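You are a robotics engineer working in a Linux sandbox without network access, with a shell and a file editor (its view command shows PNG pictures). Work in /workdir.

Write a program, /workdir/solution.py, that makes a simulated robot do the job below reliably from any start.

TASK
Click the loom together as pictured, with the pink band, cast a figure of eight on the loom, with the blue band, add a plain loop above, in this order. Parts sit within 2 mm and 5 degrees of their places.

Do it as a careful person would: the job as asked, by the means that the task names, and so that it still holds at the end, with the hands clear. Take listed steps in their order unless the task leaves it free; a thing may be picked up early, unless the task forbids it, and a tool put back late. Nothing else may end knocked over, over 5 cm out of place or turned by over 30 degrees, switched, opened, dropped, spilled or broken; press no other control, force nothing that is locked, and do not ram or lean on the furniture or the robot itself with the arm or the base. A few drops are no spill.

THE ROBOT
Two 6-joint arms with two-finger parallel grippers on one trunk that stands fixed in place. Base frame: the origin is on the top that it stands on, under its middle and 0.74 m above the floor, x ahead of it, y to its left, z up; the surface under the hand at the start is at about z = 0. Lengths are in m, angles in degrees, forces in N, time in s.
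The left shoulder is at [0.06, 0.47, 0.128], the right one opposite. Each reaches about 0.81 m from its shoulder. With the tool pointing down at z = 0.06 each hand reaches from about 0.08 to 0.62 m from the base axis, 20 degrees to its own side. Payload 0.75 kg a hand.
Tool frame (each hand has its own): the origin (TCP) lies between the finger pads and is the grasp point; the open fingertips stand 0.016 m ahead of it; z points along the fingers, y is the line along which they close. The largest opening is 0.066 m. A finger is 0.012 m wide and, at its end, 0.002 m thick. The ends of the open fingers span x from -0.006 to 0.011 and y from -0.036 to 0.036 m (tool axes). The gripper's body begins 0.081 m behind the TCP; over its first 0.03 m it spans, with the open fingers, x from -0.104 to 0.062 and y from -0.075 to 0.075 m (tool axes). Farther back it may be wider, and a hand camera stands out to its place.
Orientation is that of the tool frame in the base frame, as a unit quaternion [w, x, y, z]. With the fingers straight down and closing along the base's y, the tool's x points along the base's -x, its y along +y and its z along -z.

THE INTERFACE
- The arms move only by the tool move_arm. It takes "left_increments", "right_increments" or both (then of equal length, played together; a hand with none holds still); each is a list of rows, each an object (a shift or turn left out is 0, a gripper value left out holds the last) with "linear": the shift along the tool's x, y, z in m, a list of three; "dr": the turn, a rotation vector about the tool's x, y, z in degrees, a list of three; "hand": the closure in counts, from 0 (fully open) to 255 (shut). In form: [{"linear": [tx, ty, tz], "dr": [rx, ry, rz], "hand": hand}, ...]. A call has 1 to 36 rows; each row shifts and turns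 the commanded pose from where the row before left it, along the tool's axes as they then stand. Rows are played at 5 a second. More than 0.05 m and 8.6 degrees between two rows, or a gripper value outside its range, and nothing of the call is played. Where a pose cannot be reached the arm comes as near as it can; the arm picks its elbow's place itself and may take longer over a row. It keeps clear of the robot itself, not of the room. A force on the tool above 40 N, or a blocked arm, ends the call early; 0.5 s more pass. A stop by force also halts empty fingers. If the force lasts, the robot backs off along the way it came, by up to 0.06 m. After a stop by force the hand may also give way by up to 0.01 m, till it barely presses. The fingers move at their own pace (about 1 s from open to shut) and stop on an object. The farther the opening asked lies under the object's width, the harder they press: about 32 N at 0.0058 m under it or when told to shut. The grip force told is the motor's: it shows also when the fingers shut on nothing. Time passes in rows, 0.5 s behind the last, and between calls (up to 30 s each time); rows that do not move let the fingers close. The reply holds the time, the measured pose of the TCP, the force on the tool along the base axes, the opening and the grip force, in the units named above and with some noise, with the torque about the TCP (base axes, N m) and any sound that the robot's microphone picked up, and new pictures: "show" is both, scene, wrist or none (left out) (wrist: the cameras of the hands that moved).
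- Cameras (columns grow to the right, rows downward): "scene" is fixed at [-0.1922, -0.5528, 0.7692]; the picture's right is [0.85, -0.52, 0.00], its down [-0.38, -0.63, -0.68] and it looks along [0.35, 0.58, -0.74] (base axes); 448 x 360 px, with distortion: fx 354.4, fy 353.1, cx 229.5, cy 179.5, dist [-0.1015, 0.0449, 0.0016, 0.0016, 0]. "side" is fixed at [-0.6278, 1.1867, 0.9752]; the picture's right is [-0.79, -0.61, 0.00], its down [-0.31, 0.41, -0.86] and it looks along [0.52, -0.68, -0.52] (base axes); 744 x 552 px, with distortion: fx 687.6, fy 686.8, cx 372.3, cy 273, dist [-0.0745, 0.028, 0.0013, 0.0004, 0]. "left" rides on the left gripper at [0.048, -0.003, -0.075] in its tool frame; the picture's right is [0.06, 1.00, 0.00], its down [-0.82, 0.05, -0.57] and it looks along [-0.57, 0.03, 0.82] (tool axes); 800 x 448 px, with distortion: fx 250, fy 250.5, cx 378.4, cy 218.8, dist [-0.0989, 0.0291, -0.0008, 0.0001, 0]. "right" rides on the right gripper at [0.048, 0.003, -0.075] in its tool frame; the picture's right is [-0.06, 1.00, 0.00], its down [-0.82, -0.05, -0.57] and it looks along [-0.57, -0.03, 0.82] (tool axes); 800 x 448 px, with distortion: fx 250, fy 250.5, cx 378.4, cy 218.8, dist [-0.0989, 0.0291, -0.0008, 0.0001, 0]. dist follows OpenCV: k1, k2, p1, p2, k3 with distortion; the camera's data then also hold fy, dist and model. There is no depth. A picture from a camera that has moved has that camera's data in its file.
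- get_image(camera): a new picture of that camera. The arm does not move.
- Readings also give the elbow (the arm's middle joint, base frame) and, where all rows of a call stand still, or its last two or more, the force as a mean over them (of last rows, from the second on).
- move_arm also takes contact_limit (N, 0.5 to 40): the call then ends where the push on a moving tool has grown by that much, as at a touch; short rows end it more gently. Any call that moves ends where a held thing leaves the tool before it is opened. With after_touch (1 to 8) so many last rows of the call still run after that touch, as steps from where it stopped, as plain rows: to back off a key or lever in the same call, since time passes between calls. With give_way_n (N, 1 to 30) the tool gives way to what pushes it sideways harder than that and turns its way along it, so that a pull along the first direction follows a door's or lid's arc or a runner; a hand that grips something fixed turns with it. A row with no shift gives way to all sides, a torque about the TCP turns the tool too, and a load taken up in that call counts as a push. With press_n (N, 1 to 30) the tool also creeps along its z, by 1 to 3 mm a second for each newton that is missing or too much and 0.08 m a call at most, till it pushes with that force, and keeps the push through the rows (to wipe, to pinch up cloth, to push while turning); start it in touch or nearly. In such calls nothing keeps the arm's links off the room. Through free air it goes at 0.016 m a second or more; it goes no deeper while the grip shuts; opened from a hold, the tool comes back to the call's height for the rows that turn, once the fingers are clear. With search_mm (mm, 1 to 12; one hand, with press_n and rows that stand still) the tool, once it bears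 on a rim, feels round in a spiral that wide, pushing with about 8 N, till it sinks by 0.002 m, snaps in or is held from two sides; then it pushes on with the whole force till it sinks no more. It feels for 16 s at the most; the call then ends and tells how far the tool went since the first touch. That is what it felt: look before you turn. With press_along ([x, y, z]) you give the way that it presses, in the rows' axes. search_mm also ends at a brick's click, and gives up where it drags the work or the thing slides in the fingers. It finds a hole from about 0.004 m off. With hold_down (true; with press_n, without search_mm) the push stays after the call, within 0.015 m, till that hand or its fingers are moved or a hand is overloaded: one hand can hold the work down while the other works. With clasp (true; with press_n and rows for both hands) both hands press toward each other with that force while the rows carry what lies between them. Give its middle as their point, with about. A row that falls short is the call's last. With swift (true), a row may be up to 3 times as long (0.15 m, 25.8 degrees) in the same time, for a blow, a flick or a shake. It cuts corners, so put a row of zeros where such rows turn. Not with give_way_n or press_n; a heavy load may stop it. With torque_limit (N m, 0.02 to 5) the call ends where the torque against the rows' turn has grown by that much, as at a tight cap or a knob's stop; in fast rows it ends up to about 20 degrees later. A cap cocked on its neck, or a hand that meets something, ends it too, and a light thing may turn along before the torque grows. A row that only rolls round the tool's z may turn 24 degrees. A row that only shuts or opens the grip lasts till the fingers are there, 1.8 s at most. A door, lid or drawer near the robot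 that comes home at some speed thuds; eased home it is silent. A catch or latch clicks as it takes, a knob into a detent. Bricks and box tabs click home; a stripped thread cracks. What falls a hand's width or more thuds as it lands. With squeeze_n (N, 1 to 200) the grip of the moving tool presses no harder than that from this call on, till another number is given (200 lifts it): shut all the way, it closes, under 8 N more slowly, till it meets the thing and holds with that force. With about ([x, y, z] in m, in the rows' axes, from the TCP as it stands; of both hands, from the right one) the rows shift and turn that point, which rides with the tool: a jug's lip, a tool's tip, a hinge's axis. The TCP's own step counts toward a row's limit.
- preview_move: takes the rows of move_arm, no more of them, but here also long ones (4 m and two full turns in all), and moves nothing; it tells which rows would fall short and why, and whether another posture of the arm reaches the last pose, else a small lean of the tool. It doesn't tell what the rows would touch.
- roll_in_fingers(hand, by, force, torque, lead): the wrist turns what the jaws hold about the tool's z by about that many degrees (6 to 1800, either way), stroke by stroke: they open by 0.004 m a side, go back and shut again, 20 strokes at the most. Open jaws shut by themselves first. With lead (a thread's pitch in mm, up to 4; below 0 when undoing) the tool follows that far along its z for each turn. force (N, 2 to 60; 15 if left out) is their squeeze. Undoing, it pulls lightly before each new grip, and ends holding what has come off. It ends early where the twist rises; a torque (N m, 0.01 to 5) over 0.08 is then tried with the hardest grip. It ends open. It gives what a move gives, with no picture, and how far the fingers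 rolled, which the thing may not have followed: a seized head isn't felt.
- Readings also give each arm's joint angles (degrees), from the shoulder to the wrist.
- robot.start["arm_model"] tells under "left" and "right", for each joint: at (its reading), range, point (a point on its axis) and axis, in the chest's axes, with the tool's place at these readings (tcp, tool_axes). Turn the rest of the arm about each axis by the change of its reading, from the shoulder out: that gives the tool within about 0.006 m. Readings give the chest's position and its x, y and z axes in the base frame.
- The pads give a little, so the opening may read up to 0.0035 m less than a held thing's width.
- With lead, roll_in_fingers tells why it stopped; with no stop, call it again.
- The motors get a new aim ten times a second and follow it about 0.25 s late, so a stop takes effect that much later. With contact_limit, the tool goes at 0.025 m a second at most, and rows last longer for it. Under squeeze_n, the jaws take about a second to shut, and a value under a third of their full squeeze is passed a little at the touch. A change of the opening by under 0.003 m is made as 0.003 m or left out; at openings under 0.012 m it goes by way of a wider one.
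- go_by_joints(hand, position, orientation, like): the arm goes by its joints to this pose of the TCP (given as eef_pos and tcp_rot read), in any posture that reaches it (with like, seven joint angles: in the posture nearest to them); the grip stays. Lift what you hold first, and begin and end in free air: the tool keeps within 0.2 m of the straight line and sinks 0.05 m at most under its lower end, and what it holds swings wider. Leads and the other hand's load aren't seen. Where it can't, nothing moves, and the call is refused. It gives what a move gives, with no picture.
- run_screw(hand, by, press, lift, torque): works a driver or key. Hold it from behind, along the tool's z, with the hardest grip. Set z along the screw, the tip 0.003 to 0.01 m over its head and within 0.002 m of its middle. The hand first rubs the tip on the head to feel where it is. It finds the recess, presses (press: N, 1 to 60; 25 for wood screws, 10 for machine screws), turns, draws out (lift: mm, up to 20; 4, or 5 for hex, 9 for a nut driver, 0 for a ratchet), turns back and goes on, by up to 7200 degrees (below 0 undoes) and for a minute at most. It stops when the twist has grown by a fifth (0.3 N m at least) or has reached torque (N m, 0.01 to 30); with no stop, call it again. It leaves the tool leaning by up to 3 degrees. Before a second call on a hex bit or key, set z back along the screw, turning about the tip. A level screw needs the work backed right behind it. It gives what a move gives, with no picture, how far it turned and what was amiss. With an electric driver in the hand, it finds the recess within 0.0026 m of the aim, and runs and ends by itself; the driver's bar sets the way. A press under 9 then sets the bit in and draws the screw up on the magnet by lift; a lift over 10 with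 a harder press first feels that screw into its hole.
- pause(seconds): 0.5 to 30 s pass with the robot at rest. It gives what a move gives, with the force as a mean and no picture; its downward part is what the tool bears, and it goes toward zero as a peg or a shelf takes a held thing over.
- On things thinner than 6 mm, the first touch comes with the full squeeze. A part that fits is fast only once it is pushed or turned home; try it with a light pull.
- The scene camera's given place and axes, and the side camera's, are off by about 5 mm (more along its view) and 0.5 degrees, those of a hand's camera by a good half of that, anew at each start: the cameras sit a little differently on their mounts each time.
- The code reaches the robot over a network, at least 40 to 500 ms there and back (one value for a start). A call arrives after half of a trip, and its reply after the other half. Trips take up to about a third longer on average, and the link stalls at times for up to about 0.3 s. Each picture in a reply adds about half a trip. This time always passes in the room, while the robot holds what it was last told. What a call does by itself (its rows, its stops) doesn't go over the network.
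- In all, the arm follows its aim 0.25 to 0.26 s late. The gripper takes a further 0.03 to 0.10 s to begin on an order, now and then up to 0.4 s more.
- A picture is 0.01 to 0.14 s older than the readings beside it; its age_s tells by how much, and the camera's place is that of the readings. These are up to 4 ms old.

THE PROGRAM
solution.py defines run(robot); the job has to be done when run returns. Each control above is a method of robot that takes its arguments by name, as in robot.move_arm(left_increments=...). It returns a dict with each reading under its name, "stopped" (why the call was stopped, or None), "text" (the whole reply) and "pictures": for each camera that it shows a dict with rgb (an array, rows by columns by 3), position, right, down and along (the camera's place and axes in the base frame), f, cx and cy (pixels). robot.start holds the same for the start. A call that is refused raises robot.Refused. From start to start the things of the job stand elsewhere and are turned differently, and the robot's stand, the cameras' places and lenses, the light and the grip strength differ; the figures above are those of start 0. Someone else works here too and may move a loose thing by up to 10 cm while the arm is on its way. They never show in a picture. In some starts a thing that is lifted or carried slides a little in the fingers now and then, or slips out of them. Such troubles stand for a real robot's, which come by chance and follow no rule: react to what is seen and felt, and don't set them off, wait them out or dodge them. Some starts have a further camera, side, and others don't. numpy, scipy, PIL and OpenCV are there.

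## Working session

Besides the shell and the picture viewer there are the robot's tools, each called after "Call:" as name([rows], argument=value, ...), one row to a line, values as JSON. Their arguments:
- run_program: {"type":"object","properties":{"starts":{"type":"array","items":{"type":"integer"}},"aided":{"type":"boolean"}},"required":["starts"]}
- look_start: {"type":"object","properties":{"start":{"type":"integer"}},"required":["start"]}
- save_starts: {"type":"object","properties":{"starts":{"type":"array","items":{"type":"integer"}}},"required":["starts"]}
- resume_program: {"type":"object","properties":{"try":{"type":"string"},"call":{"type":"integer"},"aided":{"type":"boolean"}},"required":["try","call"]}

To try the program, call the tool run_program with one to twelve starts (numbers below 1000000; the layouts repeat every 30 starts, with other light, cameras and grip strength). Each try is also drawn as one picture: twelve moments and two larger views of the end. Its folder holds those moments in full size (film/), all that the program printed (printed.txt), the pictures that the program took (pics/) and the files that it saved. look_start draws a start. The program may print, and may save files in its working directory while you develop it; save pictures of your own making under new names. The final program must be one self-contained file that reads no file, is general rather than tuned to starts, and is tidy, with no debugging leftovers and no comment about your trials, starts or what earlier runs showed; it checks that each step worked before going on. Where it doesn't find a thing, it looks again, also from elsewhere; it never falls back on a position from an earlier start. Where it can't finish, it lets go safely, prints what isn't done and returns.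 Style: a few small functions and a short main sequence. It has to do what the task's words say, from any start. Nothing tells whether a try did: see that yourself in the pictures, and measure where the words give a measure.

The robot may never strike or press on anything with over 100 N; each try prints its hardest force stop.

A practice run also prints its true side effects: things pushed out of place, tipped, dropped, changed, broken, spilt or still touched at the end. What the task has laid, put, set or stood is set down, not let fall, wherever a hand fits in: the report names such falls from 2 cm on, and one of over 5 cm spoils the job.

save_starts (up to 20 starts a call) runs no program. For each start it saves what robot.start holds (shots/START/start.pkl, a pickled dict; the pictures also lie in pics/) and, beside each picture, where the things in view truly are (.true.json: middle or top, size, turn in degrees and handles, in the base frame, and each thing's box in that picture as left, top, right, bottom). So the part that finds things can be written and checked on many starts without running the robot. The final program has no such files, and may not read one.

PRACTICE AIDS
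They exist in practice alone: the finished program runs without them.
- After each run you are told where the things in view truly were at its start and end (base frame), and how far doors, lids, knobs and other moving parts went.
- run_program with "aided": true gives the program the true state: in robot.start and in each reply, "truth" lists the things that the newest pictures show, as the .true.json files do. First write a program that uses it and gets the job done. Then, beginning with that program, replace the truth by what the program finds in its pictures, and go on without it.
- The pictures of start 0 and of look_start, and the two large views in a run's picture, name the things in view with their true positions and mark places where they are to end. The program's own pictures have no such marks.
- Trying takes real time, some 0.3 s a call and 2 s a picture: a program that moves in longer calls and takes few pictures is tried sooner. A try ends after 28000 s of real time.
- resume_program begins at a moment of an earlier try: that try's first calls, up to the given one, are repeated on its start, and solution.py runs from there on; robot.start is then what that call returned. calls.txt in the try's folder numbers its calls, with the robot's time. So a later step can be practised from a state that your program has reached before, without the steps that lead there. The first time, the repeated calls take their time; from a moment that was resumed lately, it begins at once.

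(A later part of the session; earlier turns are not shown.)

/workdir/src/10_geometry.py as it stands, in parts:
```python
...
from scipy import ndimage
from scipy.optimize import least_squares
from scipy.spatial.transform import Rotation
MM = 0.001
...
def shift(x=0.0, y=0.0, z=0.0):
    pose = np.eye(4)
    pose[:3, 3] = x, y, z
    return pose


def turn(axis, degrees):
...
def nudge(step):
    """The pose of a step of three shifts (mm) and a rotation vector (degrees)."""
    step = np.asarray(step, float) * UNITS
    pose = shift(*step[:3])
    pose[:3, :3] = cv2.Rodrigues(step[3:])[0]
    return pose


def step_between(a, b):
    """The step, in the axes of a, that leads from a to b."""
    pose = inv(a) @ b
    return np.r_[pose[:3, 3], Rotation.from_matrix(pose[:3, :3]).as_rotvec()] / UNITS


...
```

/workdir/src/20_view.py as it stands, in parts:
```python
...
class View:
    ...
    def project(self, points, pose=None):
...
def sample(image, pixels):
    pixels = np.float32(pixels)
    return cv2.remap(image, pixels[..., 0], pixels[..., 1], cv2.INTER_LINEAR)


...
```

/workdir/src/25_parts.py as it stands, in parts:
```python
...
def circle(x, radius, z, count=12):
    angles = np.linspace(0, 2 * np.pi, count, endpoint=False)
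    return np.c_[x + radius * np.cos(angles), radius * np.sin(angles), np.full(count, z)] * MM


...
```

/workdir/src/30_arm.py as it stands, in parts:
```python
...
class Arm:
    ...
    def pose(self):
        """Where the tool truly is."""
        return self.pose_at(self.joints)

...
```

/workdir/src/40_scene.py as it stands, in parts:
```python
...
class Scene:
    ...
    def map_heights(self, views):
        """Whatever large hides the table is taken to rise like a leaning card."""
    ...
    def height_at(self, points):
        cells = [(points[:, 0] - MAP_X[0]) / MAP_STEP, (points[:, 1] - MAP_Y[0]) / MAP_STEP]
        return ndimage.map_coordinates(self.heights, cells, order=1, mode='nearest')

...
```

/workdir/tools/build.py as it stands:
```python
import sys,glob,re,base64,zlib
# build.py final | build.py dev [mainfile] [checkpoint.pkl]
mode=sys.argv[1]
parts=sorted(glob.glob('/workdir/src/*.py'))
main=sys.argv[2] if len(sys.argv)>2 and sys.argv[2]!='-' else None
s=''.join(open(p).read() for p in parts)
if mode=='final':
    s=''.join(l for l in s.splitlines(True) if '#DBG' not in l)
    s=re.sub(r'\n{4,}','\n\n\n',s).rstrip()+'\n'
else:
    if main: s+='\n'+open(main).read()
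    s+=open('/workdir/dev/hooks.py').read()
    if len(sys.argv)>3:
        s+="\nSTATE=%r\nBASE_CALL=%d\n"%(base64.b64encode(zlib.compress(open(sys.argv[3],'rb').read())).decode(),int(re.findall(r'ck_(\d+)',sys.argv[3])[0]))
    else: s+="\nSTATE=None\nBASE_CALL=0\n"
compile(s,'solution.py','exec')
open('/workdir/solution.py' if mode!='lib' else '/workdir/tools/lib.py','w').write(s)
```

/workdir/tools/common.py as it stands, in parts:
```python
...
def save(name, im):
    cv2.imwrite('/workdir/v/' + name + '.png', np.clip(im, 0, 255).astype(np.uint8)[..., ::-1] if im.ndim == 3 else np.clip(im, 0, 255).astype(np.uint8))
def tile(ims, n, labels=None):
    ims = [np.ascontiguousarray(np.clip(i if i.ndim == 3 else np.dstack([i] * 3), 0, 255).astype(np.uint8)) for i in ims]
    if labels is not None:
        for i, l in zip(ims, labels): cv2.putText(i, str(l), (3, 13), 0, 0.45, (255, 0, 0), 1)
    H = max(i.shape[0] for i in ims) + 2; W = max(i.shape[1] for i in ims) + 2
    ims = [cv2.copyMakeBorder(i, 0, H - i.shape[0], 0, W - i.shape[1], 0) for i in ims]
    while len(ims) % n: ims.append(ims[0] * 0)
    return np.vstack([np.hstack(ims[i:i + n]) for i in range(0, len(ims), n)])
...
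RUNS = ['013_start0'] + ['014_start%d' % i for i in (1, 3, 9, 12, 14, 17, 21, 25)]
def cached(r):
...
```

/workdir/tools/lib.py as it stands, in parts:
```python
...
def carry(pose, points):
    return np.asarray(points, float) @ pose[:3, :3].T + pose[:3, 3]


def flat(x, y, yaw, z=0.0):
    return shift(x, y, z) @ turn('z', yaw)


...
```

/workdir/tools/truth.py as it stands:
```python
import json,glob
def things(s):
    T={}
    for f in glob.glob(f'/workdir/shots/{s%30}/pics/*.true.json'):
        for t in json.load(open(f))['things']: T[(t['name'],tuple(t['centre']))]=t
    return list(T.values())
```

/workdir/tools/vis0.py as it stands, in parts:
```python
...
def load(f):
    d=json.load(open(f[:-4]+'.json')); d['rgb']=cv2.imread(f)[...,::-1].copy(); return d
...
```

Call:
resume_program(try="016_start0", call=84)

```text
start 0: the program ran to its end; ended at 196 s after 19 calls; force stops 1, the hardest at 41 N; side effects: cross piece is still touched; picture: runs/017_start0/film.png
truly, at the start (base frame, m): cross piece middle [0.259, -0.112, 0.005], turned -147.0 degrees; cross piece middle [0.063, -0.325, 0.005], turned 63.0 degrees; cross piece middle [0.353, -0.039, 0.005], turned -43.0 degrees; cross piece middle [0.254, -0.192, 0.005], turned 102.0 degrees; peg bar middle [0.09, 0.2, 0.004], turned 172.0 degrees; peg bar middle [0.325, 0.124, 0.004], turned -117.0 degrees; peg bar middle [0.196, 0.273, 0.004], turned -77.0 degrees; peg bar middle [0.254, 0.211, 0.004], turned 84.0 degrees; loom board middle [0.185, -0.03, 0.009], turned -90.0 degrees; cast-on chart middle [0.449, -0.25, 0.089], turned -90.0 degrees; leaflet middle [0.505, 0.191, 0.133], turned -93.0 degrees
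truly, at the end (base frame, m): cross piece middle [0.259, -0.112, 0.005], turned -147.0 degrees; cross piece middle [0.063, -0.325, 0.005], turned 63.0 degrees; cross piece middle [0.353, -0.039, 0.005], turned -43.0 degrees; cross piece middle [0.185, 0.06, 0.019], turned 91.0 degrees; peg bar middle [0.09, 0.2, 0.004], turned 172.0 degrees; peg bar middle [0.325, 0.124, 0.004], turned -117.0 degrees; peg bar middle [0.196, 0.273, 0.004], turned -77.0 degrees; peg bar middle [0.254, 0.211, 0.004], turned 84.0 degrees; loom board middle [0.185, -0.03, 0.009], turned -90.0 degrees; blue band middle [0.295, -0.056, 0.015]; leaflet middle [0.505, 0.191, 0.133], turned -93.0 degrees; cast-on chart middle [0.449, -0.25, 0.089], turned -90.0 degrees
0.005 [-1.07  0.22  6.72  0.26 -0.04 -0.13] [-1.41 -5.78 -0.63]
0.003 [ 0.67  1.96  5.42  0.38 -0.03 -0.13] [-1.58 -7.14 -0.4 ]
0.002 [ 0.94  1.87  4.29  0.49 -0.15  0.08] [0.07 1.56 1.41]
5 [ 0.49  0.32  1.53  0.15 -0.04  0.18] [ 0.25 -0.08  4.82] [ 0.16  1.06  0.18 -0.06 -0.01  0.29]
10 [ 0.49  0.21  1.23  0.15 -0.04  0.29] [-0.06 -2.05  5.69] [ 0.13  1.39  0.33 -0.05  0.07  0.4 ]
10 [ 0.54  0.09  1.1   0.15 -0.15  0.29] [ 0.04  1.23 10.33] [0.03 1.71 0.49 0.06 0.31 0.33]
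15 [ 0.48 -0.17  1.07  0.03 -0.27  0.29] [ 0.03 -0.64 11.04] [0.01 1.97 0.68 0.27 0.12 0.25]
   [call 9 t=182.2] None ['heard: snap']
15 [ 0.34  0.04  0.2   0.03 -0.15  0.28] [ 1.51  5.69 12.58] [0.01 2.1  0.91 0.17 0.23 0.29]
20 [ 0.34  0.04  0.2   0.03 -0.15  0.28] [-0.25 -1.04 15.36] [-0.01  2.5   1.01  0.18 -0.19  0.29]
20 [ 0.25  0.05  0.1   0.03 -0.15  0.17] [ 0.63  3.31 21.58] [-0.02  2.79  1.23  0.23 -0.09  0.17]
25 [ 0.25  0.05  0.1   0.03 -0.15  0.17] [ 0.55  2.16 23.53] [ 0.    2.96  1.25  0.27 -0.34  0.17]
25 [ 0.25  0.05  0.1   0.03 -0.15  0.17] [ 0.19  2.39 23.82] [-0.    3.03  1.23  0.26 -0.5   0.17]
30 [ 0.27  0.13 -0.1   0.26 -0.16  0.27] [ 0.71  0.83 27.31] [ 0.07  3.57  1.02  0.31 -0.23  0.29]
30 [ 0.17  0.13 -0.1   0.26 -0.16  0.27] [ 0.03 -1.28 25.79] [-0.01  3.73  1.09  0.26 -0.29  0.28]
34 [ 0.03  0.19 -0.17  0.38 -0.05  0.26] [ 0.21  1.34 28.25] [-0.02  4.32  1.33  0.16 -0.01  0.34]
34 [ 0.04  0.18 -0.67  0.38 -0.05  0.38] [ 0.86  1.91 28.06] [-0.    4.64  1.47  0.21 -0.01  0.45]
   [call 18 t=194.9] stopped in row 4 (right hand): the force on the tool passed its limit at 41 N (the readings are from after the stop); the commanded pose is now the measured one []
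37 [ 0.57  0.21 -2.17  0.5  -0.05  0.36] [ 0.5   3.39 36.57] [0.   5.15 1.5  0.2  0.25 0.5 ]
 seen [ 1.14  0.13 -0.75 -0.65 -1.52  0.26]
cpu 0
```

```bash
cd /workdir
python3 tools/build.py lib; cd tools; cat > t30.py <<'E'
from common import *
from truth import things
STEP=0.002
GX,GY=np.arange(-0.2,0.52,STEP),np.arange(-0.25,0.5,STEP)
G=np.stack(np.meshgrid(GX,GY,[0.0045],indexing='ij'),-1)[:,:,0]
def sparkle(view):
    light=np.log(view.rgb.mean(-1)+8)
    fine=cv2.GaussianBlur(light,(0,0),0.7)
    d=abs(fine-cv2.medianBlur(np.uint8(np.clip(view.rgb.mean(-1),0,255)),7).astype(np.float32).__add__(8).__array__().astype(np.float32).__pow__(1).__rtruediv__(1).__rtruediv__(1).__array__().astype(np.float32).__mul__(1).__array__().astype(np.float32).clip(1).__array__().astype(np.float32).__mul__(1).astype(np.float32).view().__array__().astype(np.float32).copy().__mul__(1).astype(np.float32).clip(1).astype(np.float32).__mul__(1)*0-np.log(cv2.medianBlur(np.uint8(view.rgb.mean(-1)),7).astype(np.float32)+8))
    return d
def sparkle(view):
    grey=cv2.GaussianBlur(view.rgb.mean(-1),(0,0),0.7)
    back=np.float32(cv2.medianBlur(np.uint8(grey),7))
    d=abs(grey-back)
    floor=np.median(d)
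    return np.clip((d-2*floor-.5)/(back+20)/0.05,0,1)
ims=[]
for r in RUNS:
    log,V,sc,views=cached(r)
    num=0;den=1e-9
    for v in views[:12]:
        px=v.project(G); w=sample(v.free,px)/norm(G-v.pose[:3,3],axis=-1)**4
        num=num+w*sample(cv2.GaussianBlur(sparkle(v),(0,0),1),px); den=den+w
    im=np.dstack([num/den*600]*3)
    ims.append(im[::-1,::-1])
save('a',tile(ims,3,RUNS))
E
python3 t30.py
```

```text
(no output)
```

View /workdir/v/a.png

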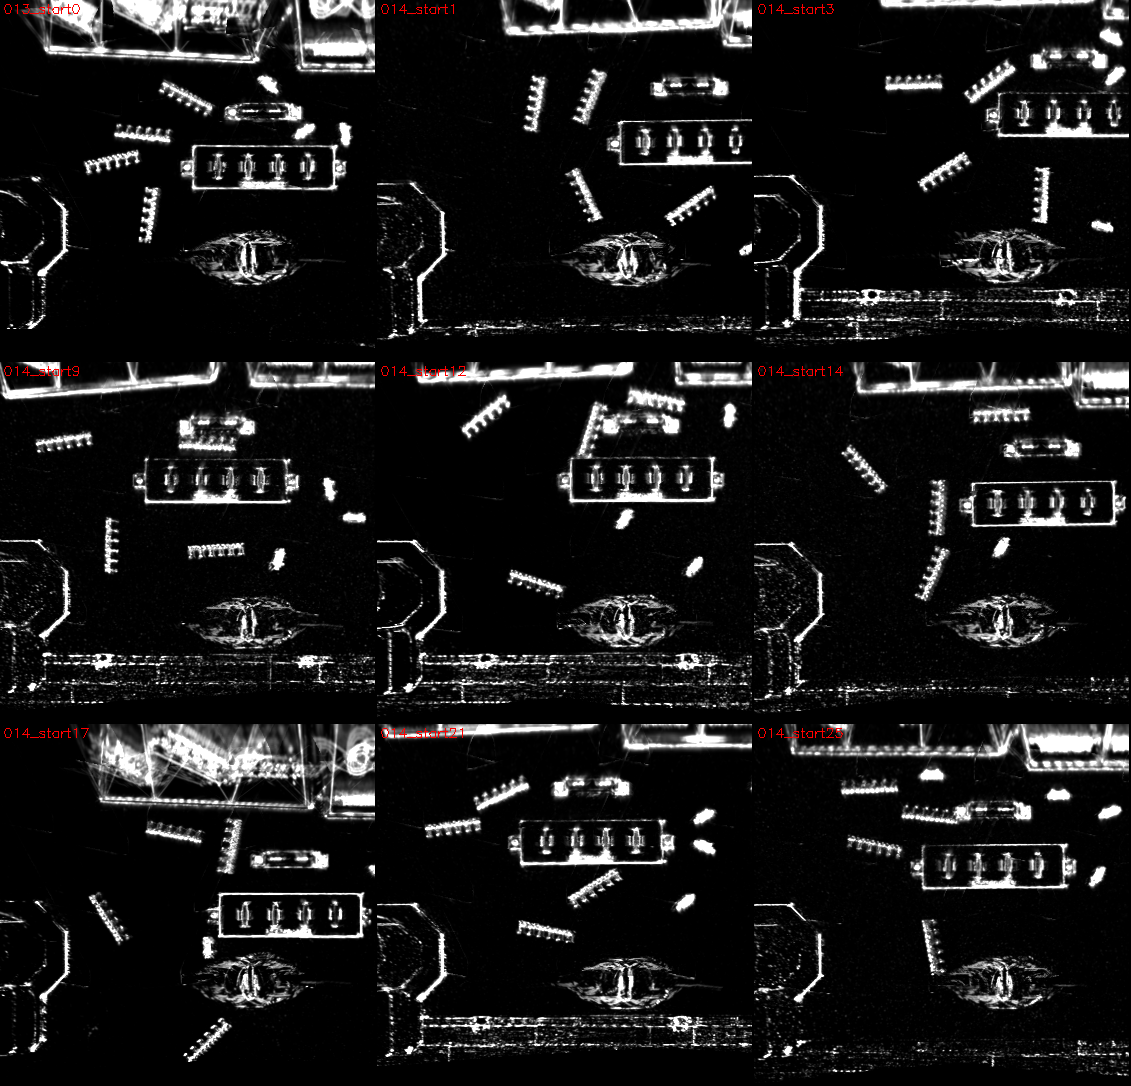

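```bash
cd /workdir/tools; cat > t31.py <<'E'
from common import *
from truth import things
def grad(v):
    g=np.log(cv2.GaussianBlur(v.rgb.mean(-1),(0,0),0.5)+8); return np.minimum(np.hypot(cv2.Sobel(g,cv2.CV_32F,1,0),cv2.Sobel(g,cv2.CV_32F,0,1)),0.8)
res=2e-4
X,Y=np.meshgrid(np.arange(-.062,.062,res),np.arange(.018,-.018,-res))
P=np.stack([X,Y,X*0+0.0043],-1)
items=[]
for r in RUNS:
    log,V,sc,views=cached(r)
    tb=[t for t in things(int(r.split('start')[1])) if t['name']=='loom board'][0]
    T=sc.board@inv(flat(*tb['centre'][:2],tb['yaw']+90))
    for n,c,e in log['extra']['close']:
        t=log['extra']['parts'][c]
        if t['name']=='peg bar': items.append([r,V[n],T@flat(c[0],c[1],t['yaw']),e,grad(V[n]),t['tilt']])
print(len(items),[i[5] for i in items])
def get(i): return sample(i[4],i[1].project(carry(i[2],P)))
out=[]
for e in (0,180):
    L=[i for i in items if i[3]==e]
    for it in range(3):
        mean=np.mean([get(i) for i in L],0)
        for i in L:
            W=np.eye(2,3,dtype=np.float32)
            try: cv2.findTransformECC(mean,get(i),W,cv2.MOTION_EUCLIDEAN,(3,30,1e-4),None,5)
            except Exception: continue
            c=np.array([310,90,1]); d=W@c-c[:2]
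            i.append(1); i[2]=i[2]@flat(d[0]*res,-d[1]*res,-np.degrees(np.arctan2(W[1,0],W[0,0])))
    mean=np.mean([get(i) for i in L],0)
    col=np.mean([(lambda a:a/np.median(a,(0,1)))(sample(i[1].rgb,i[1].project(carry(i[2],P)))) for i in L],0)
    print(e,np.mean([carry(inv(i[2]),i[1].pose[:3,3]) for i in L],0)*1e3)
    for im in (np.dstack([mean*400]*3),(col-1)*400+128):
        im=cv2.resize(im,None,fx=2,fy=2)
        for k in range(-12,13):
            for j in range(-3,4): im[180+j*50-1:180+j*50+1,620+k*50-1:620+k*50+1]=(255,0,0)
        out.append(im)
save('a',tile(out,1))
pickle.dump([(i[0],i[1].name,i[2],i[3]) for i in items],open('../v/bars.pkl','wb'))
E
python3 t31.py
```

```text
66 [92, 92, 92, 92, 92, 92, 92, 92, 92, 92, 92, 92, 92, 92, 92, 92, 92, 92, 92, 92, 92, 92, 92, 92, 92, 92, 92, 92, 92, 92, 92, 92, 92, 92, 92, 92, 92, 92, 92, 92, 92, 92, 92, 92, 92, 92, 92, 92, 92, 92, 92, 92, 92, 92, 92, 92, 92, 92, 92, 92, 92, 92, 92, 84, 84, 92]
0 [ -0.17 -32.74 123.3 ]
180 [ -3.2   31.14 131.31]
```

View /workdir/v/a.png

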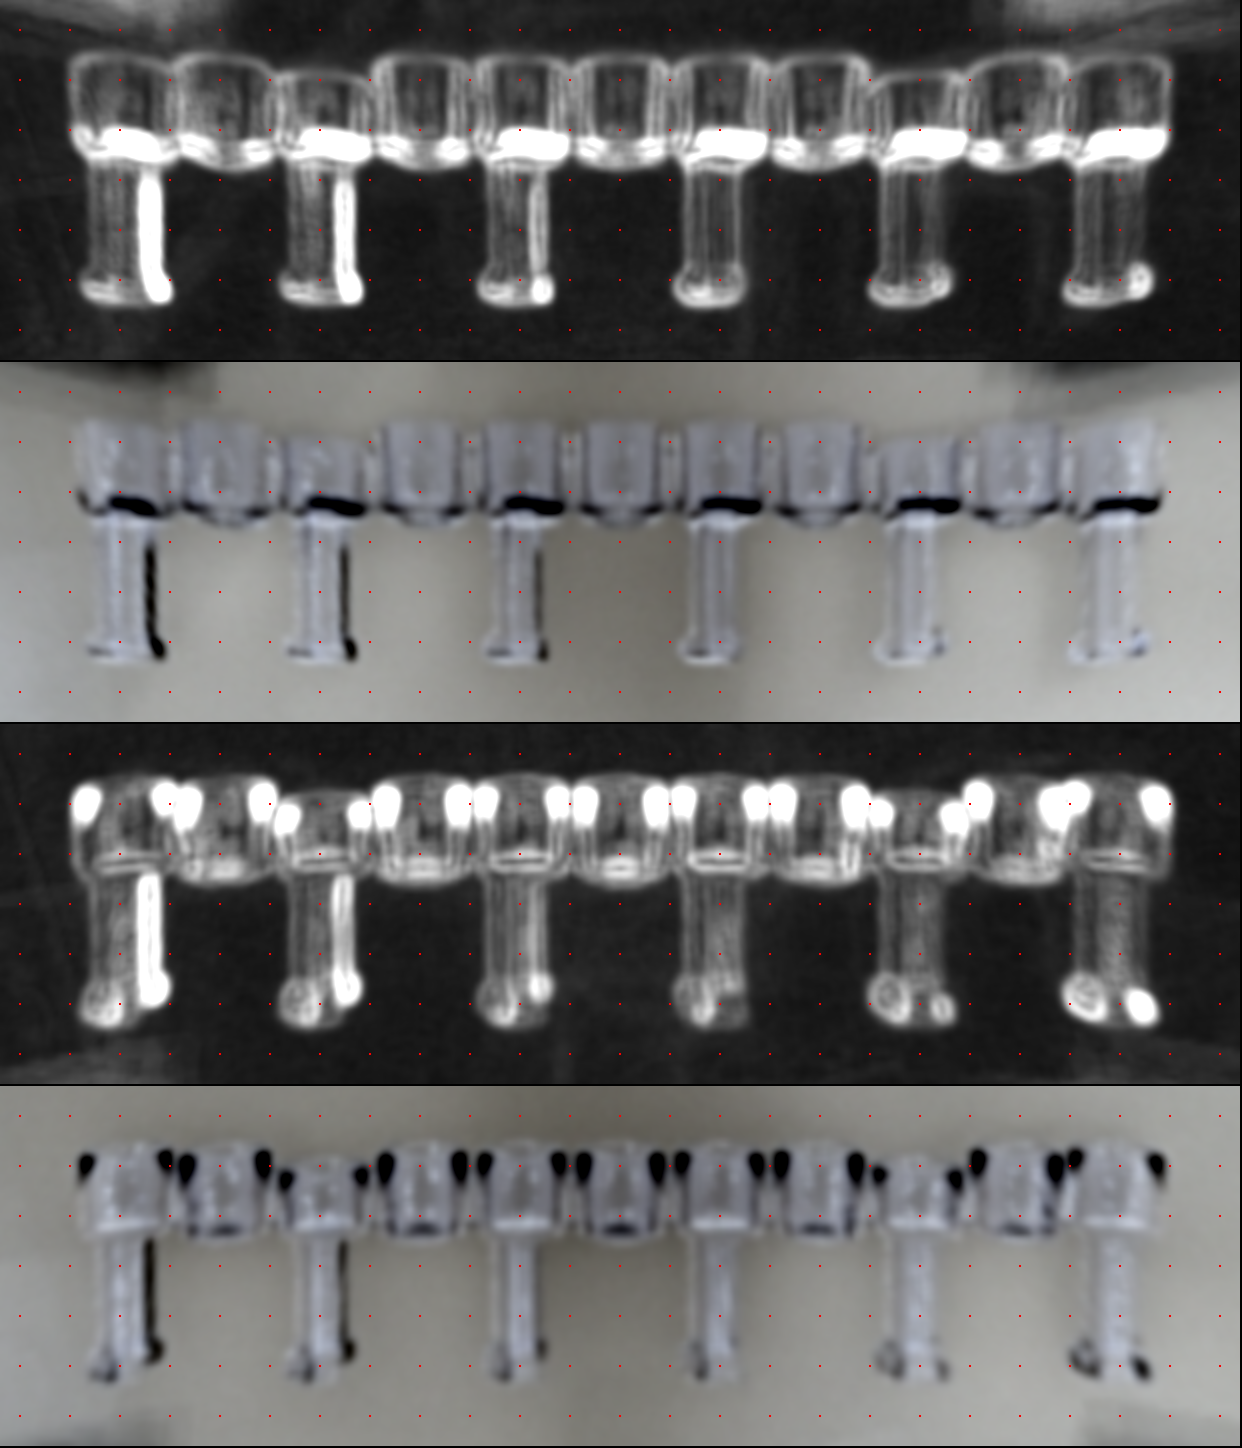

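```bash
cd /workdir
cat >> src/25_parts.py <<'E'


# A peg bar as upright cylinders (mm): place along it, radius, bottom and top.
PEGS, PEG_TOP = np.arange(-50, 51, 20), 23.0
BAR_CYLINDERS = np.array([(x, 4.4, 1.5 * (abs(x) == 30), 8.5) for x in range(-50, 51, 10)]
                         + [(x, *size) for x in PEGS for size in ((2.6, 8.5, 21), (3.3, 21, PEG_TOP))])
ON_ITS_SIDE = shift(0, 11.5 * MM, 4.5 * MM) @ turn('x', 92)


def bar_edges(eye):
    """Points and tangents of the edges that a clear bar shows to an eye in its frame."""
    rows = []
    for x, radius, bottom, top in BAR_CYLINDERS:
        for z in (bottom, top)[int(bottom == 8.5):]:
            rows += [(point, np.cross([0, 0, 1], point - [x * MM, 0, 0])) for point in circle(x, radius, z, 16)]
        across = np.cross([0, 0, 1], eye - [x * MM, 0, 0])
        rows += [(np.array([x, 0, z]) * MM + side * radius * MM * across / norm(across), [0, 0, MM])
                 for side in (-1, 1) for z in np.arange(bottom + 1, top - 0.5, 1.0)]
    return np.transpose(rows, (1, 0, 2))


def fit_bar(view, guess, doubt):
    """The pose near a guess at which a bar's edges lie best on the picture's, and how much they stand out."""
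    light = np.log(view.rgb.mean(-1) + 8)
    points, tangents = bar_edges(inv(guess)[:3] @ view.pose[:, 3])
    pixels = view.project(carry(guess, points))
    seen = sample(cv2.erode(view.free, np.ones((5, 5))), pixels[None])[0] > 0.99
    if seen.sum() < 150:
        return guess, 0.0
    points, pixels = points[seen], pixels[seen]
    along = view.project(carry(guess, points + 0.05 * tangents[seen])) - pixels
    normals = along[:, ::-1] * [1, -1] / norm(along, axis=1, keepdims=True)
    smooth = cv2.GaussianBlur(light, (0, 0), 0.6)
    slopes = np.dstack(np.gradient(smooth)[::-1])

    def contrast(step):
        found = sample(slopes, view.project(carry(guess @ nudge(step), points))[None])[0]
        return np.sqrt(np.minimum(abs((found * normals).sum(1)), 0.08) / 0.08).mean()

    def cost(x):
        return 0.004 * x @ x - contrast(x * doubt)

    doubt = np.asarray(doubt, float)
    starts = np.random.default_rng(0).normal(size=(150, 6)) * (doubt > 0.2)
    best = min((minimize(cost, x, method='Nelder-Mead', options={'initial_simplex': x + 0.3 * np.eye(7, 6, -1), 'fatol': 1e-4, 'xatol': 0.02})
                for x in sorted([np.zeros(6), *starts], key=cost)[:3]), key=lambda fit: fit.fun)
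    step = best.x * doubt
    beside = np.mean([contrast(step + aside) for aside in ([5, 0, 0, 0, 0, 0], [-5, 0, 0, 0, 0, 0])])
    return guess @ nudge(step), contrast(step) - beside


def sparkle(view):
    """Fine detail, which gives a clear bar away on the plain table."""
    grey = cv2.GaussianBlur(view.rgb.mean(-1), (0, 0), 0.7)
    plain = np.float32(cv2.medianBlur(np.uint8(grey), 7))
    detail = abs(grey - plain)
    return cv2.GaussianBlur(np.clip(20 * (detail - 2 * np.median(detail) - 0.5) / (plain + 20), 0, 1), (0, 0), 1)


def spot_combs(detail, known, step):
    """Cells, yaws and scores of comb shapes in a map of fine detail; known marks the cells that count."""
    ticks = np.arange(-0.066, 0.0661, step) / MM
    best, yaws = np.zeros(detail.shape), np.zeros(detail.shape)
    for yaw in range(0, 360, 4):
        along, across, _ = np.moveaxis(carry(turn('z', -yaw), np.dstack([*np.meshgrid(ticks, ticks, indexing='ij'), 0 * ticks[None].repeat(len(ticks), 0)])), -1, 0)
        barrels = (abs(along) < 54.5) & (abs(across - 7) < 4.5)
        pegs = (abs(along) < 54.5) & (abs(along % 20 - 10) < 3.3) & (abs(across + 5) < 7)
        around = (abs(along) < 63) & (abs(across) < 18) & ~ndimage.binary_dilation(barrels | pegs)
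        barrels, pegs, around = (cv2.filter2D(np.float32(detail * known), -1, np.float32(mask / mask.sum()))
                                 for mask in (barrels, pegs, around))
        score = np.sqrt(np.maximum(barrels - around, 0) * np.maximum(pegs - around, 0))
        yaws[score > best] = yaw
        best = np.maximum(best, score)
    peaks = np.argwhere((best == ndimage.maximum_filter(best, int(0.03 / step))) & (best > 0.02))
    return sorted(((best[i, j], (i, j), yaws[i, j]) for i, j in peaks), reverse=True)
E
sed -i 's/^from scipy.optimize import least_squares/from scipy.optimize import least_squares, minimize/' src/10_geometry.py
python3 tools/build.py lib; cd tools; cat > t32.py <<'E'
from common import *
from truth import things
import time
STEP=0.002
GX,GY=np.arange(-0.2,0.52,STEP),np.arange(-0.25,0.5,STEP)
G=np.stack(np.meshgrid(GX,GY,[0.0045],indexing='ij'),-1)[:,:,0]
ref={(r,n):(P,e) for r,n,P,e in pickle.load(open('../v/bars.pkl','rb'))}
E=[]
for r in RUNS:
    log,V,sc,views=cached(r); sc.map_heights(views)
    t0=time.time()
    num=0;den=1e-9
    for v in views[:12]:
        px=v.project(G); w=sample(v.free,px)/norm(G-v.pose[:3,3],axis=-1)**4
        num=num+w*sample(sparkle(v),px); den=den+w
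    known=sc.height_at(G.reshape(-1,3)).reshape(G.shape[:2])<0.013
    found=spot_combs(num/den,known,STEP)
    bars=[(n,P,e) for (rr,n),(P,e) in ref.items() if rr==r]
    o=''
    for s,(i,j),yaw in found[:7]:
        g=flat(*G[i,j,:2],yaw); near=min(bars,key=lambda b:norm((b[1]-g)[:2,3])); d=step_between(near[1],g)
        o+=' %.2f'%s+('(%.0f %.0f %.0f)'%(d[0],d[1],d[5]) if norm(d[:2])<30 else '[%d %d]'%tuple(G[i,j,:2]*1e3))
    print(r,'%.1fs'%(time.time()-t0),o)
    rng=np.random.default_rng(1)
    for n,P,e in bars:
        g=P@flat(*rng.normal(size=2)*.0012,rng.normal()*1.5)@ON_ITS_SIDE
        t0=time.time(); f,q=fit_bar(V[n],g,[2,.01,2,.01,2,.01])
        _,q0=fit_bar(V[n],P@flat(0,.04,0)@ON_ITS_SIDE,[2,.01,2,.01,2,.01])
        E.append([e,*step_between(P,f@inv(ON_ITS_SIDE))[[0,1,5]],q,q0,time.time()-t0])
E=np.array(E)
for e in (0,180):
    x=E[E[:,0]==e]; print(e,x.mean(0),x.std(0),x.min(0),x.max(0),sep='\n')
E
python3 t32.py
```

```text
013_start0 2.5s  0.37(1 1 -0) 0.32(-1 -2 1) 0.31(-19 0 -0) 0.30(22 0 -0) 0.29(1 1 0) 0.29(1 -1 1) 0.27(-19 -2 1)
014_start1 2.7s  0.35(-1 -1 1) 0.35(0 0 2) 0.28(1 -0 2) 0.28(-0 0 -1) 0.28(-18 1 -2) 0.28(20 1 2) 0.23[350 178]
014_start3 2.9s  0.37(-1 1 -1) 0.34(0 1 -0) 0.33(-1 -0 2) 0.30(-0 1 0) 0.29(19 2 3) 0.27(-21 0 3) 0.26(20 0 -2)
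014_start9 2.9s  0.32(-1 -1 1) 0.31(-0 -1 1) 0.28(-0 0 -1) 0.27(-20 -1 1) 0.26(19 -0 1) 0.25(20 -3 0) 0.25(-21 -2 1)
014_start12 3.0s  0.40(-1 -2 -1) 0.34(-1 -2 1) 0.27(20 -3 1) 0.27(0 -1 -0) 0.27(-1 0 1) 0.27(-21 -4 1) 0.21(18 -1 1)
014_start14 3.0s  0.31[412 4] 0.27(1 -1 -1) 0.26(3 -0 -0) 0.25[412 24] 0.24(0 0 -0) 0.24[412 -13] 0.21(23 -0 -0)
014_start17 2.9s  0.28(-1 1 1) 0.22(1 1 -1) 0.21(1 2 1) 0.20(-1 0 -1) 0.16(20 1 -3) 0.16(-19 1 -1) 0.16(-19 2 1)
014_start21 2.8s  0.31(1 2 -3) 0.29(-0 -2 -2) 0.27(-0 -0 2) 0.27(0 -2 -3) 0.25(-19 3 -3) 0.24(21 2 -3) 0.24(20 -1 -2)
014_start25 2.7s  0.25[340 -244] 0.23(1 3 -1) 0.21(0 -0 1) 0.20(-1 1 2) 0.18(21 2 -1) 0.18(1 0 1) 0.18[380 -129]
0
[ 0.   -0.37 -0.36 -0.1   0.14  0.01  0.17]
[0.   0.31 0.31 0.37 0.04 0.01 0.01]
[ 0.   -1.11 -1.14 -1.11  0.07 -0.01  0.14]
[0.   0.13 0.17 0.62 0.27 0.05 0.19]
180
[180.    -0.47   0.43  -0.13   0.15   0.01   0.17]
[0.   0.43 0.17 0.31 0.02 0.01 0.01]
[180.    -1.2    0.13  -0.68   0.1    0.     0.15]
[180.     0.11   0.75   0.58   0.2    0.03   0.21]
```

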